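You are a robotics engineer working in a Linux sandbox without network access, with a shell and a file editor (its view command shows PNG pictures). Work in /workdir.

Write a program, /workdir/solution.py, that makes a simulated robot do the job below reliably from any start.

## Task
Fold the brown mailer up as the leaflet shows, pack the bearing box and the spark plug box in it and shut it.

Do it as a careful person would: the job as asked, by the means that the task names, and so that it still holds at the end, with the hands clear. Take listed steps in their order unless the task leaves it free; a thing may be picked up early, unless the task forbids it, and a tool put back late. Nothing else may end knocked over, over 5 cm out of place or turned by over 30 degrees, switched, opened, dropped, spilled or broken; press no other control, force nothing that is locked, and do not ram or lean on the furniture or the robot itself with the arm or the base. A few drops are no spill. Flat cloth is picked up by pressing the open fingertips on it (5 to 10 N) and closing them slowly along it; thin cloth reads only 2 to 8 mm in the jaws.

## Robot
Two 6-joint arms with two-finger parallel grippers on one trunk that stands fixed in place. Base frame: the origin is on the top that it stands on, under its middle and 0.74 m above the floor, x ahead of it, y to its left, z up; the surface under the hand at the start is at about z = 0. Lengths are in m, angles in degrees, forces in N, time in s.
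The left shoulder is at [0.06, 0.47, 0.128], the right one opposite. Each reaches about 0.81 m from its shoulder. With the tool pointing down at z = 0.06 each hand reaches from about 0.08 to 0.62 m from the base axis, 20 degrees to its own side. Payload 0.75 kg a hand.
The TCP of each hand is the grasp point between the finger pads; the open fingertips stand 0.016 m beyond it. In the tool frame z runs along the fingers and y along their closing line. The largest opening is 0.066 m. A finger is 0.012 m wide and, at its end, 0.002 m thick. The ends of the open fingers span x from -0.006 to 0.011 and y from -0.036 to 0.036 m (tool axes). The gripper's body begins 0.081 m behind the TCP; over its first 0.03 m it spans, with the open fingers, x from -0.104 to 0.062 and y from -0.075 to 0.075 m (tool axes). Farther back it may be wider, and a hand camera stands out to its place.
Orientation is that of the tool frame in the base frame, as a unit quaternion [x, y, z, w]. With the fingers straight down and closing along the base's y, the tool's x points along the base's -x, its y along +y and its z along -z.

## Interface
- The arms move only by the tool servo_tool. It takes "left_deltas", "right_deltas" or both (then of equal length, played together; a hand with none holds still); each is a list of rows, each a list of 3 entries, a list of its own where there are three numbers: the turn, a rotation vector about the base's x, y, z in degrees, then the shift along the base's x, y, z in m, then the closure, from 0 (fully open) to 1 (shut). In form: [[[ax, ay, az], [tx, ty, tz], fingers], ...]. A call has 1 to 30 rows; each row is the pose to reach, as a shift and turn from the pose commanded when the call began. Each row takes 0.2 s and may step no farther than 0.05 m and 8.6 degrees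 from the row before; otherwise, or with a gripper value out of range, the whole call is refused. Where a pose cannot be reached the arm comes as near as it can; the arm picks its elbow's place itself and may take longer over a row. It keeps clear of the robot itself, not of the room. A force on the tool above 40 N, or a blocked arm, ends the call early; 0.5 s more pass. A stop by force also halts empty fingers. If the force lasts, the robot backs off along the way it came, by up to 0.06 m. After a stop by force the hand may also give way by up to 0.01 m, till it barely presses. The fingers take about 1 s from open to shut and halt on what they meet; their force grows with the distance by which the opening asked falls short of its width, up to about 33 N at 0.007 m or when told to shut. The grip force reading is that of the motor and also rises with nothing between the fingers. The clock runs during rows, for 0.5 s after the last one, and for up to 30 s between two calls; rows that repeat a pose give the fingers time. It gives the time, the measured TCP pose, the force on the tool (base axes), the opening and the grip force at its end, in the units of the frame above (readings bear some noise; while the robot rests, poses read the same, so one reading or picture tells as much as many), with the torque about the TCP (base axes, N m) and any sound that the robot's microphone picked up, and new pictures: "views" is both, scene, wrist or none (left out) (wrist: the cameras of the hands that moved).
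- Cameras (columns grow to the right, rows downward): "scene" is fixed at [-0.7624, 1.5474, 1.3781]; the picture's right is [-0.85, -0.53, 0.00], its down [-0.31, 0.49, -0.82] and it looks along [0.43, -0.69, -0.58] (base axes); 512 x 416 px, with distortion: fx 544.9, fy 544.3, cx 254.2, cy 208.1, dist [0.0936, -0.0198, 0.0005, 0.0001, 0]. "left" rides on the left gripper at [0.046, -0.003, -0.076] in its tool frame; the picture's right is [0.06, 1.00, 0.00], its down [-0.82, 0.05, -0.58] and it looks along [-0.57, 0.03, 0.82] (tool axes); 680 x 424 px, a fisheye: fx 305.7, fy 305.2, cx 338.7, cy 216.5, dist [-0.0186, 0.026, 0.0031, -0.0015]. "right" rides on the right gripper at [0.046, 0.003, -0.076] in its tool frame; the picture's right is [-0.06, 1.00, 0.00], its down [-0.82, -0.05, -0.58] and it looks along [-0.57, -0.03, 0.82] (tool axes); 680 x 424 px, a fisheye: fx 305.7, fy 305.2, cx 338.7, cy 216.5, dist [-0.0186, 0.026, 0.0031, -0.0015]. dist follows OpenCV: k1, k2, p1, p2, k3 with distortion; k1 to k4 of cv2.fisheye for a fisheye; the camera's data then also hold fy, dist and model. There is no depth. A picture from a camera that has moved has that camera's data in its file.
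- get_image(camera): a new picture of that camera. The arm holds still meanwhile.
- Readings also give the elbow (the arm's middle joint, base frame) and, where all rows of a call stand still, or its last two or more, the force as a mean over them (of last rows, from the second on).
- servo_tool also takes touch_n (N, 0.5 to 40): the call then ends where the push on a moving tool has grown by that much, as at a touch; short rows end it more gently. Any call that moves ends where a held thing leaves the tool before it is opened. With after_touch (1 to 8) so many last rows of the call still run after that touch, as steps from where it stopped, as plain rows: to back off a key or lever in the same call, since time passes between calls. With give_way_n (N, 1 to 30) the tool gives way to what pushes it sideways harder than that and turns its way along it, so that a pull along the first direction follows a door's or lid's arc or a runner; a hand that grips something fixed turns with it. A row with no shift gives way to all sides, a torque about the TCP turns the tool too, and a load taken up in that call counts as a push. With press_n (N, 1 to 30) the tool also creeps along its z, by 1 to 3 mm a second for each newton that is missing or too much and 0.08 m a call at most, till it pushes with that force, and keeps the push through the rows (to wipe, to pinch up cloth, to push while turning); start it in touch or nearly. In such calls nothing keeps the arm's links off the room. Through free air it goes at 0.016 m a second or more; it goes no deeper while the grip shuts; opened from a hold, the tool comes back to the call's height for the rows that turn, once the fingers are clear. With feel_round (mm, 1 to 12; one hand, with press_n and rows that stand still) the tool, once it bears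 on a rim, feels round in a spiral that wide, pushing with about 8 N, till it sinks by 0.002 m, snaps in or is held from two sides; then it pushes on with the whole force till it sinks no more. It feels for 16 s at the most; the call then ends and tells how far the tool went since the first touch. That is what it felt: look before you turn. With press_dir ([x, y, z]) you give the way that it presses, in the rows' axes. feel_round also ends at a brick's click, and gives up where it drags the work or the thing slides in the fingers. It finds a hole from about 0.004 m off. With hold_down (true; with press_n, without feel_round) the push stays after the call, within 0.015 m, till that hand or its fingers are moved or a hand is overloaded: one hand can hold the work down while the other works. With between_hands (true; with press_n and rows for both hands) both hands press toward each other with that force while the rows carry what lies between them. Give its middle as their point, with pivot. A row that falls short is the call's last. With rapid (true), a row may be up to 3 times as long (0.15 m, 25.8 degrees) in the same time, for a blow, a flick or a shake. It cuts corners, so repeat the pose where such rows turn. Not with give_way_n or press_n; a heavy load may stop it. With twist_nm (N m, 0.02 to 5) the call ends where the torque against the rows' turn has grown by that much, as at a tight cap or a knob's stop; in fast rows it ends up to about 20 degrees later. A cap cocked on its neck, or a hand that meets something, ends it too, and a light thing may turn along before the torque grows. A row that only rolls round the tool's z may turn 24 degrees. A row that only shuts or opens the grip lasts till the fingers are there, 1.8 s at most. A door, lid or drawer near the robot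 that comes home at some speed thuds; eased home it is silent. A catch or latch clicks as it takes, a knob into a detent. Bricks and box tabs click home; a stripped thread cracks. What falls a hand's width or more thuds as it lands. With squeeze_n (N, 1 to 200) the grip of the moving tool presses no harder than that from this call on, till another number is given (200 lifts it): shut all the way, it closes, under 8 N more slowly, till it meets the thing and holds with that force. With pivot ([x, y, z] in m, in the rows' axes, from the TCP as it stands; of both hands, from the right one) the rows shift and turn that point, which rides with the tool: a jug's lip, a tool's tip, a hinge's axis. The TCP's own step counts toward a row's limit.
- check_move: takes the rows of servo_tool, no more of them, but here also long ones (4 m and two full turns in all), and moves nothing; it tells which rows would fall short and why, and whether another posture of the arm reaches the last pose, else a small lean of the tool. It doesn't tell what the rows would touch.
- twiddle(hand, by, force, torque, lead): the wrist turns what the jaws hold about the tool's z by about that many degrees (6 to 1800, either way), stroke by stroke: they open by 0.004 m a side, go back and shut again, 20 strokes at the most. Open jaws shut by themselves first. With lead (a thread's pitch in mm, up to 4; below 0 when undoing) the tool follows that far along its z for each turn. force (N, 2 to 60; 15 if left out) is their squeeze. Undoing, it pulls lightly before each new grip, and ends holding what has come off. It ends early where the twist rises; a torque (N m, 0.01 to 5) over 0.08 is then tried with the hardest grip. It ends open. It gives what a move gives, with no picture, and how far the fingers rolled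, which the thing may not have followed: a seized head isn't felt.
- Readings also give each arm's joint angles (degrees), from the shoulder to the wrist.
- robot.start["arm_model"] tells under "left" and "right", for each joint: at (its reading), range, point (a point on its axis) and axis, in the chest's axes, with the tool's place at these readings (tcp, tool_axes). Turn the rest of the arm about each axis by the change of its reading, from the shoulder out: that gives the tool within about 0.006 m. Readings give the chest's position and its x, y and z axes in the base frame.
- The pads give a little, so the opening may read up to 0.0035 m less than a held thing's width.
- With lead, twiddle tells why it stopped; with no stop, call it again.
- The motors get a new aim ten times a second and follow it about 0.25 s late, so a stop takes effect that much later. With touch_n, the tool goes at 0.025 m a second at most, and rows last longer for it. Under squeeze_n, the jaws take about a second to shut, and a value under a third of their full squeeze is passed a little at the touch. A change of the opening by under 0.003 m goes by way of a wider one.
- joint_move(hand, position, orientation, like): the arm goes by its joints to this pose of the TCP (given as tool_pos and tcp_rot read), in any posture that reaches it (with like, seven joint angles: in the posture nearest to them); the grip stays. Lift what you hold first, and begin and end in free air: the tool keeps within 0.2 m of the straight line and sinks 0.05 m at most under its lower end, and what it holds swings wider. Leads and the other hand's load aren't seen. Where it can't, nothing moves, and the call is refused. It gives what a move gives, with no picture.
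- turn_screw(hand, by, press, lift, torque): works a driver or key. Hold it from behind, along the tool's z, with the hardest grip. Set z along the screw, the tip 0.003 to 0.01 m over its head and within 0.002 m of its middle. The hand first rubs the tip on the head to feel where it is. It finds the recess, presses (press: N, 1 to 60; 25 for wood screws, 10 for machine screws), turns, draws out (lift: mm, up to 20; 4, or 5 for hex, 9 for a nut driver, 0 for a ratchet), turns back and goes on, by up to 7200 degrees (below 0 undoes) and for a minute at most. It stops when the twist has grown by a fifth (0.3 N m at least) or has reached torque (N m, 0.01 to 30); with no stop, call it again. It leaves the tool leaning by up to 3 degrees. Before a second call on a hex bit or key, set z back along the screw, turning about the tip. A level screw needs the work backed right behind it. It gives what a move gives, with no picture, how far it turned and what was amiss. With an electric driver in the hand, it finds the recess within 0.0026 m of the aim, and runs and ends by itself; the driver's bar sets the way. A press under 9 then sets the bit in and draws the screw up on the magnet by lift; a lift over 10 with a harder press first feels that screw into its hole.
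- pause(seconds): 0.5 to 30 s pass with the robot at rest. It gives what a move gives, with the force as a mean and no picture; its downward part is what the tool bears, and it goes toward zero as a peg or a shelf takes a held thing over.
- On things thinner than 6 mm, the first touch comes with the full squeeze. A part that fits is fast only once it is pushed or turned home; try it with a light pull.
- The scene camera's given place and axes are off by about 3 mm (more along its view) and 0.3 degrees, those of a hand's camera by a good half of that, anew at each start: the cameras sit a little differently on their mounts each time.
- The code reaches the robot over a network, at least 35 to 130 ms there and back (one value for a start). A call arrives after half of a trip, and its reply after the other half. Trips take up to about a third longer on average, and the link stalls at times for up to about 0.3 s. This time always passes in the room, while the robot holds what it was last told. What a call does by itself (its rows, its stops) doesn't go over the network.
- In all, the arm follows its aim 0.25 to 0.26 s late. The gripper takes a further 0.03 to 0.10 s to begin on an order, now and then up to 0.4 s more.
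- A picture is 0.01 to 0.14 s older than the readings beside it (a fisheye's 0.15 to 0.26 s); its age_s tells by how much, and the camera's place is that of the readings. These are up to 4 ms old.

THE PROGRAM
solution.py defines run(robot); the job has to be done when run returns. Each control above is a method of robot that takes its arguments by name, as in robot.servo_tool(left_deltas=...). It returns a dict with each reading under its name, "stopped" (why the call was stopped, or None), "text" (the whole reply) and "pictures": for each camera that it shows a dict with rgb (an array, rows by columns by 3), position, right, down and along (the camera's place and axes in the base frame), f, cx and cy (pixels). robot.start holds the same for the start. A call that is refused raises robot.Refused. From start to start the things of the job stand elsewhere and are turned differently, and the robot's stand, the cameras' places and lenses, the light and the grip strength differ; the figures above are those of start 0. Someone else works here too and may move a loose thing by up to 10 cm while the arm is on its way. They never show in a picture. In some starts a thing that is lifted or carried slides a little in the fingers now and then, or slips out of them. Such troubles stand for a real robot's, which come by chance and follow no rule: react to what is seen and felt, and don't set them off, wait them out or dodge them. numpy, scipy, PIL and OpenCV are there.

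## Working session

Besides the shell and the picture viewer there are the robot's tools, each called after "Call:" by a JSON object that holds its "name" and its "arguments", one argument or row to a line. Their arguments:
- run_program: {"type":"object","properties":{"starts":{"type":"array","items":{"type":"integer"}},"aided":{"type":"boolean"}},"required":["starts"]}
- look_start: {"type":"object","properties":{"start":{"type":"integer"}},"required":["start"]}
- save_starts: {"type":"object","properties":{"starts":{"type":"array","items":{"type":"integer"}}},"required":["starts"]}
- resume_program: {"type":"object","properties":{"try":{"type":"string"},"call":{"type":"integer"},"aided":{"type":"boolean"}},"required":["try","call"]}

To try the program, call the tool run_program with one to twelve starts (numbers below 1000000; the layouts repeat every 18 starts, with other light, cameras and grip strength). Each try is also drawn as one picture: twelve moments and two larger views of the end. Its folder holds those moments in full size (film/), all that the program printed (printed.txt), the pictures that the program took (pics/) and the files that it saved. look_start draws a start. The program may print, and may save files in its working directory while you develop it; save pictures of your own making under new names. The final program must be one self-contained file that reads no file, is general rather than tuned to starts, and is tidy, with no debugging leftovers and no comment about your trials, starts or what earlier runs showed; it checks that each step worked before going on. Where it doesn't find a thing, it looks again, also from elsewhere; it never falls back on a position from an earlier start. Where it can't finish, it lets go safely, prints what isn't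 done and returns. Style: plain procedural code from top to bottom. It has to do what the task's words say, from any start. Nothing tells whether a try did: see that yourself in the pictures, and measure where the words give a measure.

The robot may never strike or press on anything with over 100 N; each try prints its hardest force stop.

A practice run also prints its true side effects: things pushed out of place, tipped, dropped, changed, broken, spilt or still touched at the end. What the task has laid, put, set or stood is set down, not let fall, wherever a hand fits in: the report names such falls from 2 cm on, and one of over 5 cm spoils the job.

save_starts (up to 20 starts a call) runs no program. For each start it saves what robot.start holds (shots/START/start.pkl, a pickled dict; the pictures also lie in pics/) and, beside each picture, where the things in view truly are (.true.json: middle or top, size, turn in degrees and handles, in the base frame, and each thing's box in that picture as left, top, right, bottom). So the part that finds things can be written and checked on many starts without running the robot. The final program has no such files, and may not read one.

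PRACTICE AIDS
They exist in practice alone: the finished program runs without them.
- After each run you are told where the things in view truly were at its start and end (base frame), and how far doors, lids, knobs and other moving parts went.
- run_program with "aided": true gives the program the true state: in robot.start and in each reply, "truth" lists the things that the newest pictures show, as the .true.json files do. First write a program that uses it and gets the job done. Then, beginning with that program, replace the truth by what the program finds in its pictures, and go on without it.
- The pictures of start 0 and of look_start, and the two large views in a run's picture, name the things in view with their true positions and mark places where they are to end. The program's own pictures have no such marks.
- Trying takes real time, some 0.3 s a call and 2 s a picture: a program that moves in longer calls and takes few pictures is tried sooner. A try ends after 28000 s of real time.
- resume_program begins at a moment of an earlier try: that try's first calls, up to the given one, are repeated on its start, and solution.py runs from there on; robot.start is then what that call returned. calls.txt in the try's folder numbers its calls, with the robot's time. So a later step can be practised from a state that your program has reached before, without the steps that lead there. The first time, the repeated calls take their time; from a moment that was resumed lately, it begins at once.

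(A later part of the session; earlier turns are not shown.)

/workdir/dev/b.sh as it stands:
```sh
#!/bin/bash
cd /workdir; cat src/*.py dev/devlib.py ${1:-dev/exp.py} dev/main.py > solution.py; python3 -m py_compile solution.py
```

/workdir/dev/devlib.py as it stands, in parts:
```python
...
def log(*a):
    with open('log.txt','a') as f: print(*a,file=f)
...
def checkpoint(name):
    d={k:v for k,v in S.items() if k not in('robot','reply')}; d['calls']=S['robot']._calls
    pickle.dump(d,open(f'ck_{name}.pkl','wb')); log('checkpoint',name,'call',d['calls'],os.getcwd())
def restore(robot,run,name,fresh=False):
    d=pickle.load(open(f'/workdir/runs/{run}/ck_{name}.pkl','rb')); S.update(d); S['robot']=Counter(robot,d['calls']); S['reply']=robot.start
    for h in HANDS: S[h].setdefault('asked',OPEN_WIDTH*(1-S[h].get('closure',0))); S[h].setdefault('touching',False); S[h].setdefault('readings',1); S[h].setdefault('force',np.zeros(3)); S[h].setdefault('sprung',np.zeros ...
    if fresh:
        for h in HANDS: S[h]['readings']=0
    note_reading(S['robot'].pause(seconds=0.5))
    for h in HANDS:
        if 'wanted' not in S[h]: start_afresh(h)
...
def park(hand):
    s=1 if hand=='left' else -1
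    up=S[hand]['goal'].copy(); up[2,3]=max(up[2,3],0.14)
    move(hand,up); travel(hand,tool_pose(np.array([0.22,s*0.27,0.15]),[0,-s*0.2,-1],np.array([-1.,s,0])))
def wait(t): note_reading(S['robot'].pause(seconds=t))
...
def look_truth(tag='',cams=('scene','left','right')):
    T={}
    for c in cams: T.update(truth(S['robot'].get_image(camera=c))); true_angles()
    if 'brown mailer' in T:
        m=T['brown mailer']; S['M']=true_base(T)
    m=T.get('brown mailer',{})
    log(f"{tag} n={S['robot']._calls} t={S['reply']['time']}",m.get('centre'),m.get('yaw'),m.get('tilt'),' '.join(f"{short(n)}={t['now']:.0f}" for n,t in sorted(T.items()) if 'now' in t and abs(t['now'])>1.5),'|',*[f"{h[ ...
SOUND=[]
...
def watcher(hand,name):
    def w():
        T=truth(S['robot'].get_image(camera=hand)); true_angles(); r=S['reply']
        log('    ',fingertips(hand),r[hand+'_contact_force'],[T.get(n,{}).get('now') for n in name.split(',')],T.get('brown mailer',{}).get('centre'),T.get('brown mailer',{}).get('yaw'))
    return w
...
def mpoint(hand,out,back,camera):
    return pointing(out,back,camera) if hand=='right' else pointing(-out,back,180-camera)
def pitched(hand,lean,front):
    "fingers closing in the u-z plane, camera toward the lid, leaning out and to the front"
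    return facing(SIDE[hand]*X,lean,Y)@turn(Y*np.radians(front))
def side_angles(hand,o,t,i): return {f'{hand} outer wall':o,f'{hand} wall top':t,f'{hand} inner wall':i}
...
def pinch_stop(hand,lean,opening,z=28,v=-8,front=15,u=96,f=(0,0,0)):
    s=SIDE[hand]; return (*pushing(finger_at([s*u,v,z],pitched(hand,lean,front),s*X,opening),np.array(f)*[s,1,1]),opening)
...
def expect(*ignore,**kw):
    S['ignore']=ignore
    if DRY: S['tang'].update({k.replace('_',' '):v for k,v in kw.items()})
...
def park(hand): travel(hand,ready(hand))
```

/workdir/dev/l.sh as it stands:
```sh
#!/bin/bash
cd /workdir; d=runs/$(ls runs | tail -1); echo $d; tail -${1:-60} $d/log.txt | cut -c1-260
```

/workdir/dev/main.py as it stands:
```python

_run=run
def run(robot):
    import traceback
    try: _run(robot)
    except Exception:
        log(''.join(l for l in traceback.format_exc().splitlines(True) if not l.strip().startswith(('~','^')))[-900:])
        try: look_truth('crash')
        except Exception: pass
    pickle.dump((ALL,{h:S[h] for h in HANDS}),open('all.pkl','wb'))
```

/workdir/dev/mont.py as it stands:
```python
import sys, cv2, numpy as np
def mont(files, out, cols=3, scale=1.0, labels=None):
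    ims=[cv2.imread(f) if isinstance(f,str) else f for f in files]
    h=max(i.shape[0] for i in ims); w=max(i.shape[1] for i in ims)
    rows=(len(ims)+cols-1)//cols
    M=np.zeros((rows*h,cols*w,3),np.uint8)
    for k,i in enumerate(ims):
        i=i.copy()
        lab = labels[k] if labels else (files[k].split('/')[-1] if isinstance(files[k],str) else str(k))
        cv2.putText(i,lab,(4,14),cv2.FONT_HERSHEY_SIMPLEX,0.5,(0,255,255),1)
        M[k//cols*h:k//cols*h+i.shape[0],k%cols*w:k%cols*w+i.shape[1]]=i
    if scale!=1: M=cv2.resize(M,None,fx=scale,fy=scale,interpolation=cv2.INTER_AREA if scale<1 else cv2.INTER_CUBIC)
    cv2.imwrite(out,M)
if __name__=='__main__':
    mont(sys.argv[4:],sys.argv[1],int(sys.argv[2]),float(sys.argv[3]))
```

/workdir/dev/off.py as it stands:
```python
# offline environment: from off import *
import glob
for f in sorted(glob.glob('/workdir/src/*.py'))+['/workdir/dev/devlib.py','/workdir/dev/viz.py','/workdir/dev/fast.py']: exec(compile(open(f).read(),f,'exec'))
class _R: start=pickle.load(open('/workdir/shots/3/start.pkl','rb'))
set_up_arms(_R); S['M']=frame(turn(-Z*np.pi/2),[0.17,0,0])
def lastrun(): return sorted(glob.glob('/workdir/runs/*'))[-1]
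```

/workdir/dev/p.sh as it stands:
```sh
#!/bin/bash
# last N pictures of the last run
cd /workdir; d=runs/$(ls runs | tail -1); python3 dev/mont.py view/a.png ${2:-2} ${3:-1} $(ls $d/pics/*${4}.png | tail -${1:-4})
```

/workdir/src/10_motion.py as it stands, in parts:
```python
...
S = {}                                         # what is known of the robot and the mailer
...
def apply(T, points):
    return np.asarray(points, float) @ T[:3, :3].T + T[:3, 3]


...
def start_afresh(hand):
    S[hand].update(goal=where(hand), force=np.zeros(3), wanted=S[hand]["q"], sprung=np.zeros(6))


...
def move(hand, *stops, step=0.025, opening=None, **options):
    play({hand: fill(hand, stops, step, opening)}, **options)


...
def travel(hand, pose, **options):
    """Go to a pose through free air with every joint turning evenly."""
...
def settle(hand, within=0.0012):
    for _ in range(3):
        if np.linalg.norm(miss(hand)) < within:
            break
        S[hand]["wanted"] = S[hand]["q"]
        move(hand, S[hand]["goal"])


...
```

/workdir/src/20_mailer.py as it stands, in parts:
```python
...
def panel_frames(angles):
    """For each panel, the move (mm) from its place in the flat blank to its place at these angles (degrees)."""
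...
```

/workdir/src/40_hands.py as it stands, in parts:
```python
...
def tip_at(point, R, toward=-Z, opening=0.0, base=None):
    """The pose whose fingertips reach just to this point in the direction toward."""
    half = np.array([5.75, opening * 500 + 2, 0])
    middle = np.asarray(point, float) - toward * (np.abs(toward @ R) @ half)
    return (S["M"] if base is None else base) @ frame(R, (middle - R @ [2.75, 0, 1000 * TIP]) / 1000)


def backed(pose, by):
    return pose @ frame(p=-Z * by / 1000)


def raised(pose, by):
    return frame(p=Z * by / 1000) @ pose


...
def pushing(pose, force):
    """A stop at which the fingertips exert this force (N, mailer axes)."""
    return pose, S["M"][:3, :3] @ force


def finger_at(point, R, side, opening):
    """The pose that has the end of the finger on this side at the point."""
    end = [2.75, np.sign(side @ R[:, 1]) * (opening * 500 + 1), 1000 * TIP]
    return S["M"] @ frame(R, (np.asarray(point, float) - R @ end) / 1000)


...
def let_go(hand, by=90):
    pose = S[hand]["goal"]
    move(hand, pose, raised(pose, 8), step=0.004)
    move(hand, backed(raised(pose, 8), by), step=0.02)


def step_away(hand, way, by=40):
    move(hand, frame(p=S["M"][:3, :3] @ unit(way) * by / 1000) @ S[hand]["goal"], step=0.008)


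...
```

View /workdir/view/a.png

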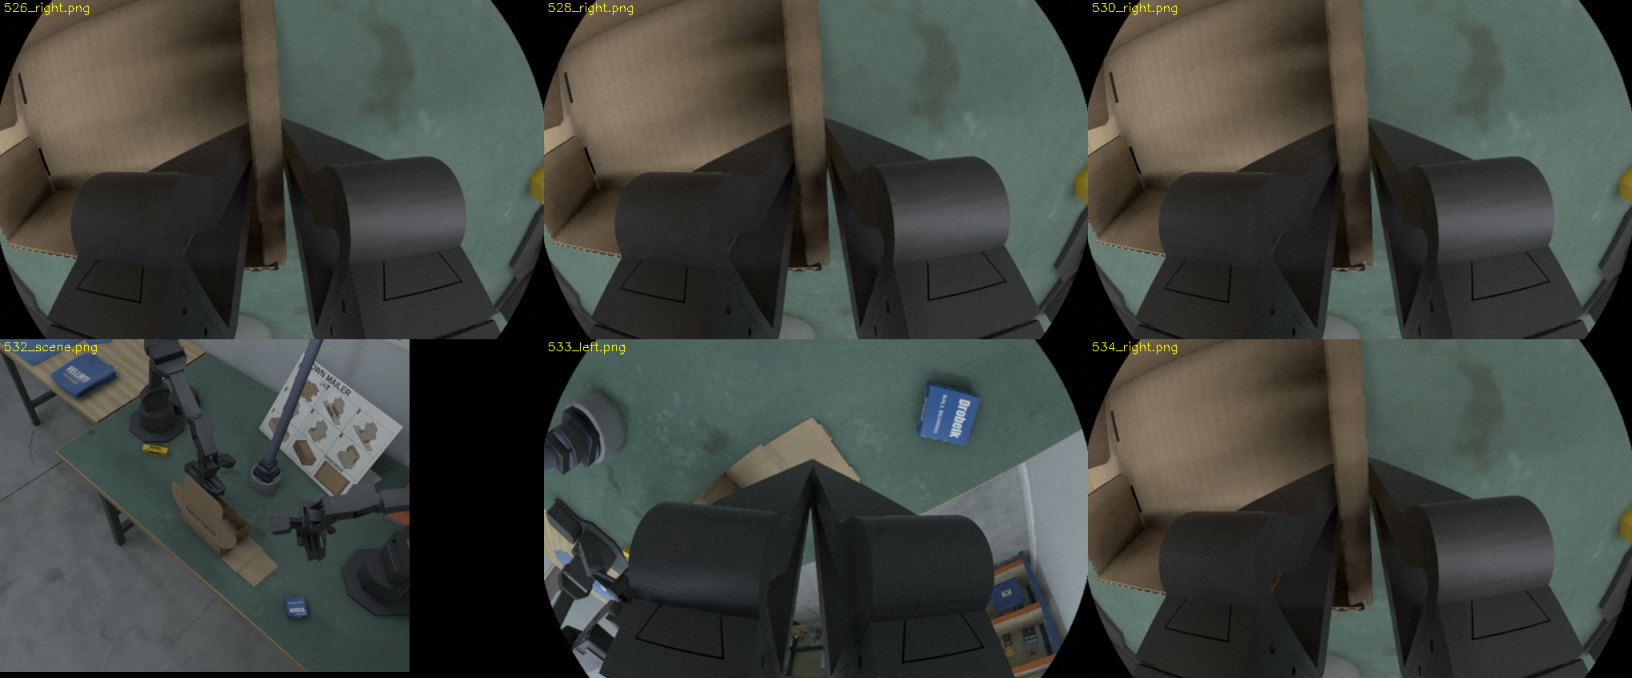

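```bash
cd /workdir && python3 - <<'E'
import pickle
for r in ('048','049'):
    A,_=pickle.load(open(f'runs/{r}_start7/all.pkl','rb'))
    print(r,[ (c,o['text'][-200:]) for c,k,kw,o in A if 'click' in o.get('text','') or 'micro' in o.get('text','')])
print(list(A[-4][3]))
E
cat > dev/exp.py <<'E'
def run(robot):
    restore(robot,'048_start7','c',False)
    h='right'; s=1; o='left'
    W=watcher(h,f'{h} outer wall,{h} wall top,{h} inner wall,front wall,back wall')
    P0=S[h]['goal']; move(h,(P0,-Z*3)); wait(5); W()
    for op in (0.005,0.0085,0.012,0.02,0.035,0.06):
        move(h,(P0,-Z*3),opening=op,rest=4); W(); log(op,SOUND,S['reply'][h+'_opening'],S['reply'][h+'_finger_force'])
    move(h,raised(P0,80),step=0.008); look_truth('free'); checkpoint('c')
E
dev/b.sh
```

```text
048 []
049 []
['aims', 'stopped', 'text', 'time', 'left_tool_pos', 'left_tcp_rot', 'left_contact_force', 'left_wrist_torque', 'left_opening', 'left_finger_force', 'left_joint angles', 'left_elbow', 'right_tool_pos', 'right_tcp_rot', 'right_contact_force', 'right_wrist_torque', 'right_opening', 'right_finger_force', 'right_joint angles', 'right_elbow', "right joints allow a turn about the tool's z of", 'chest position', 'chest axes', 'stops so far', 'stopped in row 3 (right hand)']
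```

Call:
{"name": "resume_program", "arguments": {
  "try": "runs/048_start7",
  "call": 455,
  "aided": true
}}

```text
start 7: the program ran to its end; ended at 812 s after 20 calls; force stops 0; side effects: none; picture: runs/050_start7/film.png
truly, at the start (base frame, m): brown mailer middle [0.175, 0.055, 0.002], turned 107.0 degrees; bearing box middle [0.296, 0.347, 0.009], turned -43.0 degrees; brown mailer inside top [0.171, 0.053, 0.003], turned 107.0 degrees; spark plug box middle [0.167, -0.367, 0.011], turned 121.0 degrees; brown mailer left front ear middle [0.291, -0.03, 0.002], turned to -0.0 degrees (shut 90.0, open 0.0); brown mailer left wall top middle [0.222, -0.098, 0.002], turned to 0.0 degrees (shut 90.0, open 0.0); brown mailer left inner wall middle [0.232, -0.131, 0.002], turned to 0.0 degrees (shut 90.0, open 0.0); brown mailer left outer wall middle [0.211, -0.065, 0.002], turned to -0.0 degrees (shut 90.0, open 0.0); brown mailer right front ear middle [0.224, 0.19, 0.002], turned to -0.0 degrees (shut 90.0, open 0.0); brown mailer front wall middle [0.259, 0.08, 0.002], turned to 0.0 degrees (shut 90.0, open 0.0); brown mailer left back ear middle [0.126, -0.081, 0.002], turned to 0.0 degrees (shut 90.0, open 0.0); brown mailer right wall top middle [0.128, 0.207, 0.002], turned to 0.0 degrees (shut 90.0, open 0.0); brown mailer right outer wall middle [0.138, 0.174, 0.002], turned to -0.0 degrees (shut 90.0, open 0.0); brown mailer right inner wall middle [0.118, 0.24, 0.002], turned to 0.0 degrees (shut 90.0, open 0.0); brown mailer back wall middle [0.09, 0.029, 0.002], turned to -0.0 degrees (shut 90.0, open 0.0); brown mailer left lid wing middle [0.038, -0.097, 0.002], turned to 0.0 degrees (shut 90.0, open 0.0)
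truly, at the end (base frame, m): brown mailer middle [0.255, 0.0, 0.002], turned -94.0 degrees; bearing box middle [0.296, 0.347, 0.009], turned -43.0 degrees; brown mailer inside top [0.259, 0.0, 0.003], turned -94.0 degrees; spark plug box middle [0.167, -0.367, 0.011], turned 121.0 degrees; brown mailer right inner wall middle [0.247, -0.102, 0.067], turned to 78.2 degrees (shut 90.0, open 0.0); brown mailer right lid wing middle [0.303, -0.109, 0.119], turned to 0.9 degrees (shut 90.0, open 0.0); brown mailer right wall top middle [0.244, -0.132, 0.055], turned to 33.5 degrees (shut 90.0, open 0.0); brown mailer right outer wall middle [0.246, -0.112, 0.026], turned to 51.9 degrees (shut 90.0, open 0.0); brown mailer right back ear middle [0.282, -0.094, 0.034], turned to 86.2 degrees (shut 90.0, open 0.0); brown mailer lid middle [0.311, -0.004, 0.119], turned to 11.8 degrees (shut 90.0, open 0.0); brown mailer front wall middle [0.195, 0.005, 0.033], turned to 84.3 degrees (shut 90.0, open 0.0); brown mailer tuck flap middle [0.303, -0.003, 0.201], turned to -0.4 degrees (shut 90.0, open 0.0); brown mailer back wall middle [0.314, -0.004, 0.033], turned to 84.2 degrees (shut 90.0, open 0.0); brown mailer left inner wall middle [0.27, 0.194, 0.003], turned to 0.0 degrees (shut 90.0, open 0.0); brown mailer left front ear middle [0.226, 0.088, 0.034], turned to 100.2 degrees (shut 90.0, open 0.0); brown mailer left lid wing middle [0.317, 0.101, 0.119], turned to 7.2 degrees (shut 90.0, open 0.0)
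truly, parts that move: brown mailer left front ear turns from 90 (shut) to 0 (open) degrees: -0 at the start, -0 to 100.3 on the way, 100.2 at the end; brown mailer left wall top turns from 90 (shut) to 0 (open) degrees: 0 at the start, 0 to 0 on the way, 0 at the end; brown mailer left inner wall turns from 90 (shut) to 0 (open) degrees: 0 at the start, 0 to 0 on the way, 0 at the end; brown mailer left outer wall turns from 90 (shut) to 0 (open) degrees: -0 at the start, -0 to -0 on the way, -0 at the end; brown mailer right front ear turns from 90 (shut) to 0 (open) degrees: -0 at the start, -0 to -0 on the way, -0 at the end; brown mailer front wall turns from 90 (shut) to 0 (open) degrees: 0 at the start, 0 to 85.4 on the way, 84.3 at the end; brown mailer left back ear turns from 90 (shut) to 0 (open) degrees: 0 at the start, 0 to 82 on the way, 81.9 at the end; brown mailer right wall top turns from 90 (shut) to 0 (open) degrees: 0 at the start, 0 to 59.5 on the way, 33.5 at the end
```

```bash
cd /workdir && dev/l.sh 70
```

```text
runs/050_start7
     [ 90.4 -16.9  28.6] [0.0, 0.6, 4.2] [90.4, 59.0, 120.5, 85.4, 85.4] [0.255, 0.004, 0.002] -95.0
     [ 90.5 -17.1  28.4] [0.3, 5.5, 7.5] [90.4, 59.5, 120.1, 85.4, 85.4] [0.255, 0.004, 0.002] -95.0
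0.005 [] 0.0081 17.2
     [ 91.1 -16.8  27.7] [1.5, 4.3, 3.9] [90.4, 55.3, 122.4, 85.4, 85.4] [0.255, 0.003, 0.002] -95.0
0.0085 [] 0.0092 10.7
     [ 92.3 -16.9  27.2] [-1.6, -4.6, -0.6] [90.4, 50.5, 124.0, 85.3, 85.3] [0.255, 0.001, 0.002] -95.0
0.012 [] 0.0122 7.4
     [ 92.6 -16.9  27.5] [-1.9, -7.6, -0.6] [89.5, 47.6, 116.5, 85.3, 85.3] [0.254, -0.002, 0.002] -94.0
0.02 [] 0.02 0.7
     [ 92.1 -16.8  27.1] [1.5, 5.6, 2.5] [88.2, 44.3, 108.8, 85.2, 85.2] [0.254, -0.003, 0.002] -94.0
0.035 [] 0.0348 0.1
     [ 92.1 -17.5  26.5] [-2.1, -0.2, 1.4] [86.3, 40.7, 100.8, 85.1, 85.2] [0.254, -0.004, 0.002] -94.0
0.06 [] 0.0599 0.2
free n=475 t=811.7 [0.255, 0.0, 0.002] -94.0 0 bw=84 fw=84 lfe=100 llw=7 lid=12 rbe=86 riw=78 row=52 rwt=34 | l:[ 0.  -1.2  0.8] r:[ 0.1 -1.3 -4.8]
checkpoint c call 475 /workdir/runs/050_start7
```

```bash
cd /workdir && cat > dev/exp.py <<'E'
def run(robot):
    restore(robot,'047_start7','c',False)
    h='right'; s=1; o='left'
    W=watcher(h,f'{h} outer wall,{h} wall top,{h} inner wall')
    def A(u,z,lean,front,op,f=(0,0,0)): return (*pushing(finger_at((s*u,-15,z),pitched(h,lean,front),-s*X,op),np.array(f,float)*[s,1,1]),op)
    def B(t,i,d,lean,op,f,front=12):
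        T=panel_frames(side_angles(h,90,t,i))[f'{h} inner wall']; p=apply(T,[s*(163.2+d),0,-1]); log('aim',p[0]+op*500*np.cos(np.radians(lean)),p[2]-op*500*np.sin(np.radians(lean)))
        return A(s*p[0],p[2],lean,front,op,T[:3,2]*f*[s,1,1])
    move(h,raised(backed(S[h]['goal'],30),30))
    st=A(200,80,0,0,0.04)
    travel(h,raised(st[0],40),opening=0.04); move(h,st,step=0.01); W()
    expect('right inner','right wall top',right_outer_wall=90,right_wall_top=8,right_inner_wall=80)
    move(h,A(150,82,5,5,0.04,(-2,0,0)),A(105,85,12,10,0.04,(-3,0,0)),step=0.008); W()
    for t,i,f in ((10,30,6),(20,35,12),(40,35,13),(65,35,13),(92,35,13)):
        move(h,B(t,i,17,15,0.04,f),step=0.003); W()
    wait(3); checkpoint('t')
    move(h,B(88,42,30,15,0.04,7),B(88,50,38,15,0.04,6),step=0.003); W()
    let_go(o,60); step_away(o,[-s,-0.25,0.1],110); park(o); W(); checkpoint('p')
    move(h,A(70,33,8,10,0.025,(0,0,-3)),step=0.004); W(); log(SOUND)
    move(h,A(79,29,2,8,0.015,(0,0,-3)),step=0.003); W(); log(SOUND)
    move(h,A(84,27,0,8,0.01,(0,0,-3)),step=0.003); W(); log(SOUND)
    P0=S[h]['goal']
    move(h,(P0,-Z*3),opening=0,rest=5); W(); log(SOUND,S['reply'][h+'_opening'],S['reply'][h+'_finger_force']); checkpoint('s')
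    move(h,P0,opening=0.04,rest=4); W()
    move(h,raised(P0,80),step=0.008); look_truth('free'); checkpoint('c')
E
cd dev && python3 dry.py && cd .. && dev/b.sh
```

```text
r run 17 rail/*rail:8@100 [ 71  12 113 -13  38 -93]
l let_go 84 rail/*rail:6@100 rail/lfe:9@12 [  67   22  102    5   34 -130]
l let_go 85 rail/*rail:7@33 [  66   13  104    4   42 -130]
r run 20 finger+1/row:8@100 [  70   18  103   -9   56 -100]
r run 21 finger+1/row:6@100 [  70   19  102   -9   58 -100]
r run 23 finger+1/row:-2@100 finger+1/rfe:0@100 [  70   19  102   -9   58 -100]
```

Call:
{"name": "resume_program", "arguments": {
  "try": "runs/047_start7",
  "call": 423,
  "aided": true
}}

```text
start 7: the program ran to its end; ended at 800 s after 41 calls; force stops 0; side effects: none; picture: runs/051_start7/film.png
truly, at the start (base frame, m): brown mailer middle [0.175, 0.055, 0.002], turned 107.0 degrees; bearing box middle [0.296, 0.347, 0.009], turned -43.0 degrees; brown mailer inside top [0.171, 0.053, 0.003], turned 107.0 degrees; spark plug box middle [0.167, -0.367, 0.011], turned 121.0 degrees; brown mailer left front ear middle [0.291, -0.03, 0.002], turned to -0.0 degrees (shut 90.0, open 0.0); brown mailer left wall top middle [0.222, -0.098, 0.002], turned to 0.0 degrees (shut 90.0, open 0.0); brown mailer left inner wall middle [0.232, -0.131, 0.002], turned to 0.0 degrees (shut 90.0, open 0.0); brown mailer left outer wall middle [0.211, -0.065, 0.002], turned to -0.0 degrees (shut 90.0, open 0.0); brown mailer right front ear middle [0.224, 0.19, 0.002], turned to -0.0 degrees (shut 90.0, open 0.0); brown mailer front wall middle [0.259, 0.08, 0.002], turned to 0.0 degrees (shut 90.0, open 0.0); brown mailer left back ear middle [0.126, -0.081, 0.002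], turned to 0.0 degrees (shut 90.0, open 0.0); brown mailer right wall top middle [0.128, 0.207, 0.002], turned to 0.0 degrees (shut 90.0, open 0.0); brown mailer right outer wall middle [0.138, 0.174, 0.002], turned to -0.0 degrees (shut 90.0, open 0.0); brown mailer right inner wall middle [0.118, 0.24, 0.002], turned to 0.0 degrees (shut 90.0, open 0.0); brown mailer back wall middle [0.09, 0.029, 0.002], turned to -0.0 degrees (shut 90.0, open 0.0); brown mailer left lid wing middle [0.038, -0.097, 0.002], turned to 0.0 degrees (shut 90.0, open 0.0)
truly, at the end (base frame, m): brown mailer middle [0.249, 0.012, 0.002], turned -96.0 degrees; bearing box middle [0.296, 0.347, 0.009], turned -43.0 degrees; brown mailer inside top [0.253, 0.011, 0.003], turned -96.0 degrees; spark plug box middle [0.167, -0.367, 0.011], turned 121.0 degrees; brown mailer right inner wall middle [0.239, -0.094, 0.074], turned to 40.5 degrees (shut 90.0, open 0.0); brown mailer right wall top middle [0.236, -0.12, 0.053], turned to 55.1 degrees (shut 90.0, open 0.0); brown mailer right lid wing middle [0.3, -0.099, 0.119], turned to 0.9 degrees (shut 90.0, open 0.0); brown mailer right front ear middle [0.206, -0.075, 0.034], turned to 88.1 degrees (shut 90.0, open 0.0); brown mailer right outer wall middle [0.238, -0.101, 0.026], turned to 50.4 degrees (shut 90.0, open 0.0); brown mailer right back ear middle [0.276, -0.083, 0.035], turned to 86.3 degrees (shut 90.0, open 0.0); brown mailer lid middle [0.311, 0.006, 0.119], turned to 12.2 degrees (shut 90.0, open 0.0); brown mailer front wall middle [0.19, 0.018, 0.033], turned to 84.3 degrees (shut 90.0, open 0.0); brown mailer tuck flap middle [0.306, 0.006, 0.201], turned to -0.4 degrees (shut 90.0, open 0.0); brown mailer back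 wall middle [0.31, 0.006, 0.033], turned to 81.6 degrees (shut 90.0, open 0.0); brown mailer left inner wall middle [0.269, 0.205, 0.003], turned to 1.0 degrees (shut 90.0, open 0.0); brown mailer left lid wing middle [0.319, 0.111, 0.119], turned to 7.2 degrees (shut 90.0, open 0.0)
truly, parts that move: brown mailer left front ear turns from 90 (shut) to 0 (open) degrees: -0 at the start, -0 to 100.6 on the way, 100.3 at the end; brown mailer left wall top turns from 90 (shut) to 0 (open) degrees: 0 at the start, -0.2 to 0 on the way, -0.2 at the end; brown mailer left inner wall turns from 90 (shut) to 0 (open) degrees: 0 at the start, 0 to 1 on the way, 1 at the end; brown mailer left outer wall turns from 90 (shut) to 0 (open) degrees: -0 at the start, -0 to 0.2 on the way, 0.1 at the end; brown mailer right front ear turns from 90 (shut) to 0 (open) degrees: -0 at the start, -0 to 93.4 on the way, 88.1 at the end; brown mailer front wall turns from 90 (shut) to 0 (open) degrees: 0 at the start, 0 to 85.2 on the way, 84.3 at the end; brown mailer left back ear turns from 90 (shut) to 0 (open) degrees: 0 at the start, 0 to 82.2 on the way, 82 at the end; brown mailer right wall top turns from 90 (shut) to 0 (open) degrees: 0 at the start, 0 to 95.3 on the way, 55.1 at the end
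```

```bash
cd /workdir && dev/l.sh 70
```

```text
runs/051_start7
     [221.1 -15.6  80. ] [-1.4, 0.5, 0.8] [42.4, 0.8, 19.4] [0.253, 0.004, 0.002] -95.0
     [123.3 -14.8  82.9] [0.3, -3.1, 0.8] [79.6, 4.1, 24.8] [0.253, 0.004, 0.002] -95.0
aim 102.40806584300582 80.74851715097279
     [102.1 -14.6  78.4] [-1.2, -5.7, -1.4] [90.7, 11.6, 32.7] [0.253, 0.004, 0.002] -95.0
aim 97.76693387479902 77.6061777100626
     [ 97.3 -14.9  72.9] [1.2, -5.9, 1.1] [90.6, 25.0, 41.3] [0.253, 0.004, 0.002] -95.0
aim 92.40959058478641 71.42406408793606
     [ 95.3 -15.2  60.5] [1.3, -1.6, 2.7] [88.3, 64.5, 43.0] [0.253, 0.004, 0.002] -95.0
aim 89.18914054985366 61.749685466153124
     [ 97.6 -16.1  47.2] [-0.7, -2.9, 1.1] [88.5, 91.3, 55.5] [0.253, 0.004, 0.002] -95.0
aim 90.64137859066552 50.848545952235796
     [100.  -16.   39.8] [1.8, 7.0, 6.9] [89.0, 95.3, 66.7] [0.253, 0.004, 0.002] -95.0
checkpoint t call 442 /workdir/runs/051_start7
aim 81.13441750156399 42.19590844239812
aim 78.43789471401952 32.997748772953045
     [ 85.1 -14.3  26.7] [3.9, 8.8, 2.6] [88.6, 92.4, 56.4] [0.253, 0.003, 0.002] -95.0
     [ 87.4 -15.1  25. ] [0.7, 1.6, 1.2] [88.5, 91.4, 56.6] [0.252, 0.0, 0.002] -94.0
checkpoint p call 450 /workdir/runs/051_start7
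     [ 85.9 -15.9  27.8] [-1.6, -4.7, -1.5] [88.9, 93.7, 63.4] [0.252, 0.001, 0.002] -94.0
[]
     [ 86.7 -15.7  29. ] [-1.7, -4.2, 1.3] [89.1, 93.3, 69.5] [0.252, 0.002, 0.002] -94.0
[]
     [ 87.2 -15.2  29.4] [-0.5, -0.2, 3.7] [89.1, 92.7, 70.3] [0.253, 0.001, 0.002] -94.0
[]
     [ 87.4 -15.2  29. ] [-0.9, 0.1, 3.6] [89.0, 91.6, 71.8] [0.253, 0.001, 0.002] -94.0
[] 0.0189 32.1
checkpoint s call 458 /workdir/runs/051_start7
     [ 88.  -15.1  29.3] [0.6, 6.9, 2.8] [87.5, 82.9, 58.3] [0.252, -0.007, 0.002] -93.0
free n=464 t=799.4 [0.249, 0.012, 0.002] -96.0 0 bw=82 fw=84 llw=7 lid=12 rbe=86 rfe=88 riw=40 row=50 rwt=55 | l:[ 0.2 -1.   1.1] r:[ 0.   0.1 -5.1]
checkpoint c call 464 /workdir/runs/051_start7
```

```bash
cd /workdir && cat > dev/exp.py <<'E'
def run(robot):
    restore(robot,'051_start7','p',False); look_truth('s',('right',))
    h='right'; s=1; o='left'
    W0=watcher(h,f'{h} outer wall,{h} wall top,{h} inner wall')
    def W(t=''): W0(); log('        ',t,SOUND,S['reply'][h+'_opening']*1000,S['reply'][h+'_finger_force'])
    def C(z,lean,op,f=3,u=96): 
        st=pinch_stop(h,lean,max(op,0.008),z=z,v=-15,front=8,u=u,f=(0,0,-f)); return (*st[:2],op)
    move(h,C(22,8,0.04),step=0.004); W()
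    move(h,C(14,0,0.034),step=0.003); W()
    for op,l in ((0.026,-3),(0.02,-4),(0.015,-4),(0.01,-2),(0.0,0)):
        move(h,C(14,l,op),step=0.003,rest=2); W(op)
    checkpoint('s')
    move(h,C(14,4,0.006),step=0.001,rest=2); W('rock')
    move(h,C(14,8,0.006),step=0.001,rest=2); W('rock')
    move(h,C(14,0,0.006),step=0.001,rest=2); W('back')
    move(h,C(14,0,0.04),step=0.002,rest=4); W()
    move(h,raised(S[h]['goal'],80),step=0.008); look_truth('free'); checkpoint('c')
E
dev/b.sh
```

```text
(no output)
```

Call:
{"name": "resume_program", "arguments": {
  "try": "runs/051_start7",
  "call": 450,
  "aided": true
}}

```text
start 7: the program ran to its end; ended at 798 s after 14 calls; force stops 0; side effects: none; picture: runs/052_start7/film.png
truly, at the start (base frame, m): brown mailer middle [0.175, 0.055, 0.002], turned 107.0 degrees; bearing box middle [0.296, 0.347, 0.009], turned -43.0 degrees; brown mailer inside top [0.171, 0.053, 0.003], turned 107.0 degrees; spark plug box middle [0.167, -0.367, 0.011], turned 121.0 degrees; brown mailer left front ear middle [0.291, -0.03, 0.002], turned to -0.0 degrees (shut 90.0, open 0.0); brown mailer left wall top middle [0.222, -0.098, 0.002], turned to 0.0 degrees (shut 90.0, open 0.0); brown mailer left inner wall middle [0.232, -0.131, 0.002], turned to 0.0 degrees (shut 90.0, open 0.0); brown mailer left outer wall middle [0.211, -0.065, 0.002], turned to -0.0 degrees (shut 90.0, open 0.0); brown mailer right front ear middle [0.224, 0.19, 0.002], turned to -0.0 degrees (shut 90.0, open 0.0); brown mailer front wall middle [0.259, 0.08, 0.002], turned to 0.0 degrees (shut 90.0, open 0.0); brown mailer left back ear middle [0.126, -0.081, 0.002], turned to 0.0 degrees (shut 90.0, open 0.0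); brown mailer right wall top middle [0.128, 0.207, 0.002], turned to 0.0 degrees (shut 90.0, open 0.0); brown mailer right outer wall middle [0.138, 0.174, 0.002], turned to -0.0 degrees (shut 90.0, open 0.0); brown mailer right inner wall middle [0.118, 0.24, 0.002], turned to 0.0 degrees (shut 90.0, open 0.0); brown mailer back wall middle [0.09, 0.029, 0.002], turned to -0.0 degrees (shut 90.0, open 0.0); brown mailer left lid wing middle [0.038, -0.097, 0.002], turned to 0.0 degrees (shut 90.0, open 0.0)
truly, at the end (base frame, m): brown mailer middle [0.252, 0.003, 0.002], turned -94.0 degrees; bearing box middle [0.296, 0.347, 0.009], turned -43.0 degrees; brown mailer inside top [0.256, 0.003, 0.003], turned -94.0 degrees; spark plug box middle [0.167, -0.367, 0.011], turned 121.0 degrees; brown mailer right outer wall middle [0.246, -0.09, 0.033], turned to 89.7 degrees (shut 90.0, open 0.0); brown mailer right inner wall middle [0.246, -0.082, 0.036], turned to 107.1 degrees (shut 90.0, open 0.0); brown mailer right wall top middle [0.246, -0.087, 0.066], turned to 69.8 degrees (shut 90.0, open 0.0); brown mailer front wall middle [0.193, 0.007, 0.033], turned to 84.3 degrees (shut 90.0, open 0.0); brown mailer right lid wing middle [0.301, -0.105, 0.119], turned to 0.9 degrees (shut 90.0, open 0.0); brown mailer back wall middle [0.311, -0.001, 0.033], turned to 84.5 degrees (shut 90.0, open 0.0); brown mailer lid middle [0.309, 0.0, 0.119], turned to 11.6 degrees (shut 90.0, open 0.0); brown mailer left front ear middle [0.223, 0.091, 0.034], turned to 100.1 degrees (shut 90.0, open 0.0); brown mailer left back ear middle [0.293, 0.094, 0.034], turned to 81.8 degrees (shut 90.0, open 0.0); brown mailer left inner wall middle [0.265, 0.197, 0.002], turned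 to -0.1 degrees (shut 90.0, open 0.0); brown mailer left lid wing middle [0.313, 0.105, 0.119], turned to 7.2 degrees (shut 90.0, open 0.0); brown mailer tuck flap middle [0.3, 0.0, 0.201], turned to -0.4 degrees (shut 90.0, open 0.0)
truly, parts that move: brown mailer left front ear turns from 90 (shut) to 0 (open) degrees: -0 at the start, -0 to 100.6 on the way, 100.1 at the end; brown mailer left wall top turns from 90 (shut) to 0 (open) degrees: 0 at the start, -0.2 to 0 on the way, -0.2 at the end; brown mailer left inner wall turns from 90 (shut) to 0 (open) degrees: 0 at the start, -0.1 to 0 on the way, -0.1 at the end; brown mailer left outer wall turns from 90 (shut) to 0 (open) degrees: -0 at the start, -0 to 0.2 on the way, 0.1 at the end; brown mailer right front ear turns from 90 (shut) to 0 (open) degrees: -0 at the start, -0 to 93.4 on the way, 89.5 at the end; brown mailer front wall turns from 90 (shut) to 0 (open) degrees: 0 at the start, 0 to 85.2 on the way, 84.3 at the end; brown mailer left back ear turns from 90 (shut) to 0 (open) degrees: 0 at the start, 0 to 82.2 on the way, 81.8 at the end; brown mailer right wall top turns from 90 (shut) to 0 (open) degrees: 0 at the start, 0 to 95.3 on the way, 69.8 at the end
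```

```bash
cd /workdir && dev/l.sh 70
```

```text
runs/052_start7
s n=452 t=787.8 [0.252, 0.0, 0.002] -94.0 0 bw=85 fw=85 lbe=82 lfe=100 lid=11 rbe=89 rfe=89 riw=57 row=88 rwt=91 | l:[-0.6 -0.1 -0.5] r:[-0.8 -7.9 -7.8]
     [ 77.9 -15.5  22.3] [-1.2, -3.3, 0.3] [88.1, 87.7, 55.8] [0.252, -0.003, 0.002] -94.0
          [] 40.0 0.0
     [ 79.4 -14.5  13.2] [0.8, 0.0, 2.7] [88.9, 93.4, 62.7] [0.252, 0.0, 0.002] -94.0
          [] 34.8 1.3
     [ 82.8 -15.4  13.4] [-3.4, -9.0, 0.0] [89.1, 93.5, 69.1] [0.252, 0.0, 0.002] -94.0
         0.026 [] 26.3 1.9
     [ 84.1 -14.8  13.8] [0.0, 0.2, 3.6] [89.0, 80.2, 88.3] [0.252, 0.001, 0.002] -94.0
         0.02 [] 20.400000000000002 5.9
Traceback (most recent call last):
  File "solution.py", line 640, in run
    try: _run(robot)
  File "solution.py", line 629, in run
    move(h,C(14,l,op),step=0.003,rest=2); W(op)
  File "solution.py", line 229, in move
    play({hand: fill(hand, stops, step, opening)}, **options)
  File "solution.py", line 207, in play
    raise Failed(reply["stopped"] or short[0])
<run_path>.Failed: stopped in row 3 (right hand): the held thing left the tool; the commanded pose is now the measured one

crash n=464 t=797.3 [0.252, 0.003, 0.002] -94.0 0 bw=84 fw=84 lbe=82 lfe=100 llw=7 lid=12 rbe=90 rfe=90 riw=107 row=90 rwt=70 | l:[ 0.1 -0.9  1. ] r:[0. 0. 0.]
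```

```bash
cd /workdir && python3 - <<'E'
import pickle
A,_=pickle.load(open(f'runs/052_start7/all.pkl','rb'))
st=[a for a in A if a[1]=='servo_tool']
for c,k,kw,o in st[-2:]: print(c,[l[:200] for l in o['text'].splitlines() if not l.startswith(('left','chest','right_j','right_el','right_t'))])
E
cat > dev/exp.py <<'E'
def run(robot):
    restore(robot,'051_start7','p',True); look_truth('s',('right',))
    h='right'; s=1; o='left'
    S[h]['aim']=S[h]['q']; start_afresh(h); S[h]['asked']=0.015; S[h]['touching']=True
    W0=watcher(h,f'{h} outer wall,{h} wall top,{h} inner wall')
    def W(t=''): W0(); log('        ',t,SOUND,S['reply'][h+'_opening']*1000,S['reply'][h+'_finger_force'])
    P0=S[h]['goal']
    for op in (0.03,0.0,0.03):
        move(h,P0,opening=op,rest=4); W(op)
    move(h,raised(P0,80),step=0.008); look_truth('free'); wait(20); look_truth('later'); checkpoint('c')
E
dev/b.sh
```

```text
459 ['time: 796.2', 'right_contact_force: [0.0, 0.2, 3.6]', 'right_mean force: [0.26, -0.77, 3.44]', 'right_wrist_torque: [0.17, 0.09, 0.01]', 'right_opening: 0.0204', 'right_finger_force: 5.9', "right joints allow a turn about the tool's z of: [270.0, -70.0]"]
461 ['time: 797.3', 'right_contact_force: [-4.0, -9.3, -1.8]', 'right_wrist_torque: [0.35, -0.18, 0.03]', 'right_opening: 0.0152', 'right_finger_force: 0.0', "right joints allow a turn about the tool's z of: [270.0, -70.0]", 'stopped in row 3 (right hand): the held thing left the tool; the commanded pose is now the measured one']
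```

Call:
{"name": "resume_program", "arguments": {
  "try": "runs/052_start7",
  "call": 464,
  "aided": true
}}

```text
start 7: the program ran to its end; ended at 829 s after 16 calls; force stops 0; side effects: none; picture: runs/053_start7/film.png
truly, at the start (base frame, m): brown mailer middle [0.175, 0.055, 0.002], turned 107.0 degrees; bearing box middle [0.296, 0.347, 0.009], turned -43.0 degrees; brown mailer inside top [0.171, 0.053, 0.003], turned 107.0 degrees; spark plug box middle [0.167, -0.367, 0.011], turned 121.0 degrees; brown mailer left front ear middle [0.291, -0.03, 0.002], turned to -0.0 degrees (shut 90.0, open 0.0); brown mailer left wall top middle [0.222, -0.098, 0.002], turned to 0.0 degrees (shut 90.0, open 0.0); brown mailer left inner wall middle [0.232, -0.131, 0.002], turned to 0.0 degrees (shut 90.0, open 0.0); brown mailer left outer wall middle [0.211, -0.065, 0.002], turned to -0.0 degrees (shut 90.0, open 0.0); brown mailer right front ear middle [0.224, 0.19, 0.002], turned to -0.0 degrees (shut 90.0, open 0.0); brown mailer front wall middle [0.259, 0.08, 0.002], turned to 0.0 degrees (shut 90.0, open 0.0); brown mailer left back ear middle [0.126, -0.081, 0.002], turned to 0.0 degrees (shut 90.0, open 0.0); brown mailer right wall top middle [0.128, 0.207, 0.002], turned to 0.0 degrees (shut 90.0, open 0.0); brown mailer right outer wall middle [0.138, 0.174, 0.002], turned to -0.0 degrees (shut 90.0, open 0.0); brown mailer right inner wall middle [0.118, 0.24, 0.002], turned to 0.0 degrees (shut 90.0, open 0.0); brown mailer back wall middle [0.09, 0.029, 0.002], turned to -0.0 degrees (shut 90.0, open 0.0); brown mailer left lid wing middle [0.038, -0.097, 0.002], turned to 0.0 degrees (shut 90.0, open 0.0)
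truly, at the end (base frame, m): brown mailer middle [0.252, 0.005, 0.002], turned -94.0 degrees; bearing box middle [0.296, 0.347, 0.009], turned -43.0 degrees; brown mailer inside top [0.256, 0.004, 0.003], turned -94.0 degrees; spark plug box middle [0.167, -0.367, 0.011], turned 121.0 degrees; brown mailer right wall top middle [0.246, -0.085, 0.066], turned to 69.6 degrees (shut 90.0, open 0.0); brown mailer right inner wall middle [0.246, -0.081, 0.036], turned to 108.5 degrees (shut 90.0, open 0.0); brown mailer right outer wall middle [0.246, -0.089, 0.033], turned to 89.8 degrees (shut 90.0, open 0.0); brown mailer right lid wing middle [0.301, -0.104, 0.119], turned to 0.9 degrees (shut 90.0, open 0.0); brown mailer right back ear middle [0.281, -0.088, 0.034], turned to 89.5 degrees (shut 90.0, open 0.0); brown mailer lid middle [0.309, 0.001, 0.119], turned to 11.6 degrees (shut 90.0, open 0.0); brown mailer front wall middle [0.193, 0.009, 0.033], turned to 84.3 degrees (shut 90.0, open 0.0); brown mailer back wall middle [0.312, 0.0, 0.033], turned to 84.4 degrees (shut 90.0, open 0.0); brown mailer tuck flap middle [0.301, 0.001, 0.201], turned to -0.4 degrees (shut 90.0, open 0.0); brown mailer left front ear middle [0.223, 0.092, 0.034], turned to 100.1 degrees (shut 90.0, open 0.0); brown mailer left inner wall middle [0.266, 0.198, 0.002], turned to -0.1 degrees (shut 90.0, open 0.0); brown mailer left lid wing middle [0.313, 0.106, 0.119], turned to 7.2 degrees (shut 90.0, open 0.0)
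truly, parts that move: brown mailer left front ear turns from 90 (shut) to 0 (open) degrees: -0 at the start, -0 to 100.5 on the way, 100.1 at the end; brown mailer left wall top turns from 90 (shut) to 0 (open) degrees: 0 at the start, 0 to 0 on the way, 0 at the end; brown mailer left inner wall turns from 90 (shut) to 0 (open) degrees: 0 at the start, -0.1 to 0 on the way, -0.1 at the end; brown mailer left outer wall turns from 90 (shut) to 0 (open) degrees: -0 at the start, -0 to -0 on the way, -0 at the end; brown mailer right front ear turns from 90 (shut) to 0 (open) degrees: -0 at the start, -0 to 89.5 on the way, 89.5 at the end; brown mailer front wall turns from 90 (shut) to 0 (open) degrees: 0 at the start, 0 to 85 on the way, 84.3 at the end; brown mailer left back ear turns from 90 (shut) to 0 (open) degrees: 0 at the start, 0 to 82.1 on the way, 81.8 at the end; brown mailer right wall top turns from 90 (shut) to 0 (open) degrees: 0 at the start, 0 to 93.5 on the way, 69.6 at the end
```

```bash
cd /workdir && dev/l.sh 70; dev/p.sh 3 3 0.8
```

```text
runs/053_start7
s n=452 t=798.6 [0.252, 0.003, 0.002] -94.0 0 bw=84 fw=84 lbe=82 lfe=100 llw=7 lid=12 riw=107 row=90 rwt=70 | l:[ 0.1 -0.9  1. ] r:[ -0.2 -10.9 -19. ]
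     [ 88.3 -14.8  14.5] [-0.9, -1.9, -2.4] [89.7, 69.8, 107.1] [0.252, 0.003, 0.002] -94.0
         0.03 [] 30.3 0.1
     [ 88.1 -14.7  14.7] [1.2, 1.0, 0.5] [90.3, 68.9, 111.1] [0.252, 0.005, 0.002] -94.0
         0.0 [] 8.5 31.6
     [ 87.7 -14.6  14.7] [1.6, 3.5, 0.8] [89.8, 69.6, 108.5] [0.252, 0.005, 0.002] -94.0
         0.03 [] 30.3 0.0
free n=462 t=807.8 [0.252, 0.005, 0.002] -94.0 0 bw=84 fw=84 lbe=82 lfe=100 llw=7 lid=12 rbe=90 riw=108 row=90 rwt=70 | l:[ 0.  -0.9  1. ] r:[ 1.3  0.8 -3. ]
later n=466 t=828.6 [0.252, 0.005, 0.002] -94.0 0 bw=84 fw=84 lfe=100 llw=7 lid=12 rbe=90 riw=108 row=90 rwt=70 | l:[ 0.2 -1.1  1.4] r:[ 0.7  0.7 -1.6]
checkpoint c call 466 /workdir/runs/053_start7
```

View /workdir/view/a.png

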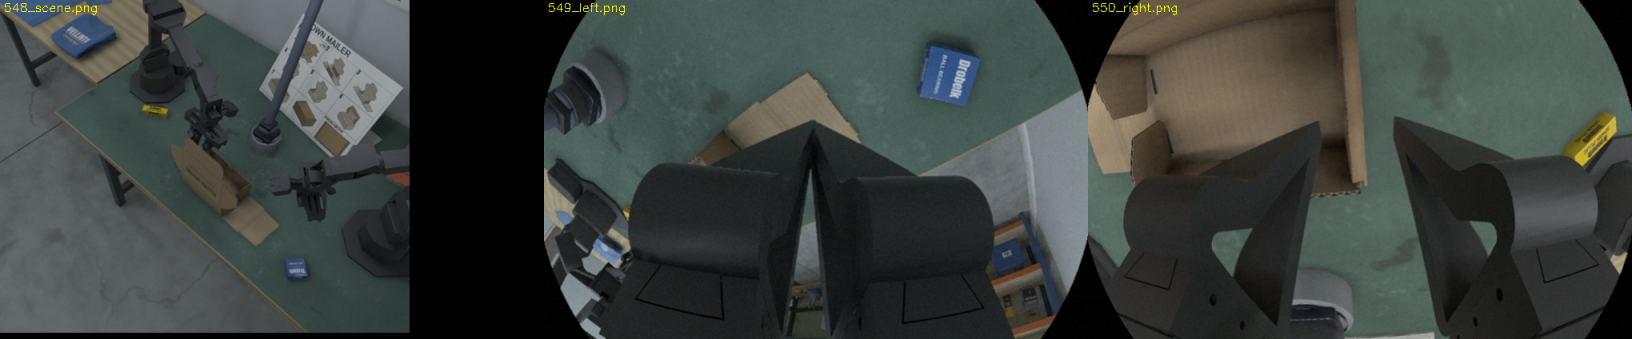

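```bash
cd /workdir && cat > dev/exp.py <<'E'
def run(robot):
    restore(robot,'053_start7','c',True)
    h='right'; s=1; o='left'
    W0=watcher(h,f'{h} outer wall,{h} wall top,{h} inner wall,front wall,back wall')
    def W(t=''): W0(); log('        ',t,SOUND)
    R=mpoint(h,20,-5,180)
    def at(z,f=0): return pushing(tip_at((89*s,-5,z),R),-Z*f)
    travel(h,at(110)[0],opening=0); move(h,at(76),step=0.008); settle(h); W()
    for z,f in ((69,3),(68,10),(67,16),(66,22),(66,27)):
        move(h,at(z,f),step=0.002,rest=4); W(f)
    wait(5)
    move(h,at(70),at(80),step=0.003); W()
    move(h,at(130),step=0.015); look_truth('free'); wait(20); look_truth('later'); checkpoint('c')
E
cd dev && python3 dry.py && cd .. && dev/b.sh
```

```text
r run 8 bracket/tf:-6@52 [ 63   2 110   4  48 154]
```

Call:
{"name": "resume_program", "arguments": {
  "try": "runs/053_start7",
  "call": 480,
  "aided": true
}}

```text
start 7: the program ran to its end; ended at 862 s after 21 calls; force stops 1, the hardest at 42 N; side effects: none; picture: runs/054_start7/film.png
truly, at the start (base frame, m): brown mailer middle [0.175, 0.055, 0.002], turned 107.0 degrees; bearing box middle [0.296, 0.347, 0.009], turned -43.0 degrees; brown mailer inside top [0.171, 0.053, 0.003], turned 107.0 degrees; spark plug box middle [0.167, -0.367, 0.011], turned 121.0 degrees; brown mailer left front ear middle [0.291, -0.03, 0.002], turned to -0.0 degrees (shut 90.0, open 0.0); brown mailer left wall top middle [0.222, -0.098, 0.002], turned to 0.0 degrees (shut 90.0, open 0.0); brown mailer left inner wall middle [0.232, -0.131, 0.002], turned to 0.0 degrees (shut 90.0, open 0.0); brown mailer left outer wall middle [0.211, -0.065, 0.002], turned to -0.0 degrees (shut 90.0, open 0.0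); brown mailer right front ear middle [0.224, 0.19, 0.002], turned to -0.0 degrees (shut 90.0, open 0.0); brown mailer front wall middle [0.259, 0.08, 0.002], turned to 0.0 degrees (shut 90.0, open 0.0); brown mailer left back ear middle [0.126, -0.081, 0.002], turned to 0.0 degrees (shut 90.0, open 0.0); brown mailer right wall top middle [0.128, 0.207, 0.002], turned to 0.0 degrees (shut 90.0, open 0.0); brown mailer right outer wall middle [0.138, 0.174, 0.002], turned to -0.0 degrees (shut 90.0, open 0.0); brown mailer right inner wall middle [0.118, 0.24, 0.002], turned to 0.0 degrees (shut 90.0, open 0.0); brown mailer back wall middle [0.09, 0.029, 0.002], turned to -0.0 degrees (shut 90.0, open 0.0); brown mailer left lid wing middle [0.038, -0.097, 0.002], turned to 0.0 degrees (shut 90.0, open 0.0)
truly, at the end (base frame, m): brown mailer middle [0.25, 0.004, 0.002], turned -94.0 degrees; bearing box middle [0.296, 0.347, 0.009], turned -43.0 degrees; brown mailer inside top [0.254, 0.004, 0.003], turned -94.0 degrees; spark plug box middle [0.167, -0.367, 0.011], turned 121.0 degrees; brown mailer right wall top middle [0.244, -0.086, 0.066], turned to 69.9 degrees (shut 90.0, open 0.0); brown mailer right inner wall middle [0.244, -0.081, 0.036], turned to 107.9 degrees (shut 90.0, open 0.0); brown mailer right outer wall middle [0.244, -0.089, 0.033], turned to 89.7 degrees (shut 90.0, open 0.0); brown mailer right front ear middle [0.21, -0.083, 0.034], turned to 89.5 degrees (shut 90.0, open 0.0); brown mailer right back ear middle [0.279, -0.088, 0.034], turned to 89.5 degrees (shut 90.0, open 0.0); brown mailer right lid wing middle [0.3, -0.104, 0.119], turned to 0.9 degrees (shut 90.0, open 0.0); brown mailer front wall middle [0.19, 0.008, 0.033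], turned to 84.3 degrees (shut 90.0, open 0.0); brown mailer lid middle [0.307, 0.001, 0.119], turned to 12.2 degrees (shut 90.0, open 0.0); brown mailer back wall middle [0.31, 0.0, 0.033], turned to 83.9 degrees (shut 90.0, open 0.0); brown mailer tuck flap middle [0.299, 0.001, 0.201], turned to -0.4 degrees (shut 90.0, open 0.0); brown mailer left inner wall middle [0.263, 0.198, 0.002], turned to -0.1 degrees (shut 90.0, open 0.0); brown mailer left front ear middle [0.221, 0.092, 0.034], turned to 100.0 degrees (shut 90.0, open 0.0)
truly, parts that move: brown mailer left front ear turns from 90 (shut) to 0 (open) degrees: -0 at the start, -0 to 100.1 on the way, 100 at the end; brown mailer left wall top turns from 90 (shut) to 0 (open) degrees: 0 at the start, 0 to 0 on the way, 0 at the end; brown mailer left inner wall turns from 90 (shut) to 0 (open) degrees: 0 at the start, -0.1 to 0 on the way, -0.1 at the end; brown mailer left outer wall turns from 90 (shut) to 0 (open) degrees: -0 at the start, -0 to -0 on the way, -0 at the end; brown mailer right front ear turns from 90 (shut) to 0 (open) degrees: -0 at the start, -0 to 89.5 on the way, 89.5 at the end; brown mailer front wall turns from 90 (shut) to 0 (open) degrees: 0 at the start, 0 to 84.3 on the way, 84.3 at the end; brown mailer left back ear turns from 90 (shut) to 0 (open) degrees: 0 at the start, 0 to 81.8 on the way, 81.8 at the end; brown mailer right wall top turns from 90 (shut) to 0 (open) degrees: 0 at the start, 0 to 70.4 on the way, 69.9 at the end
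```

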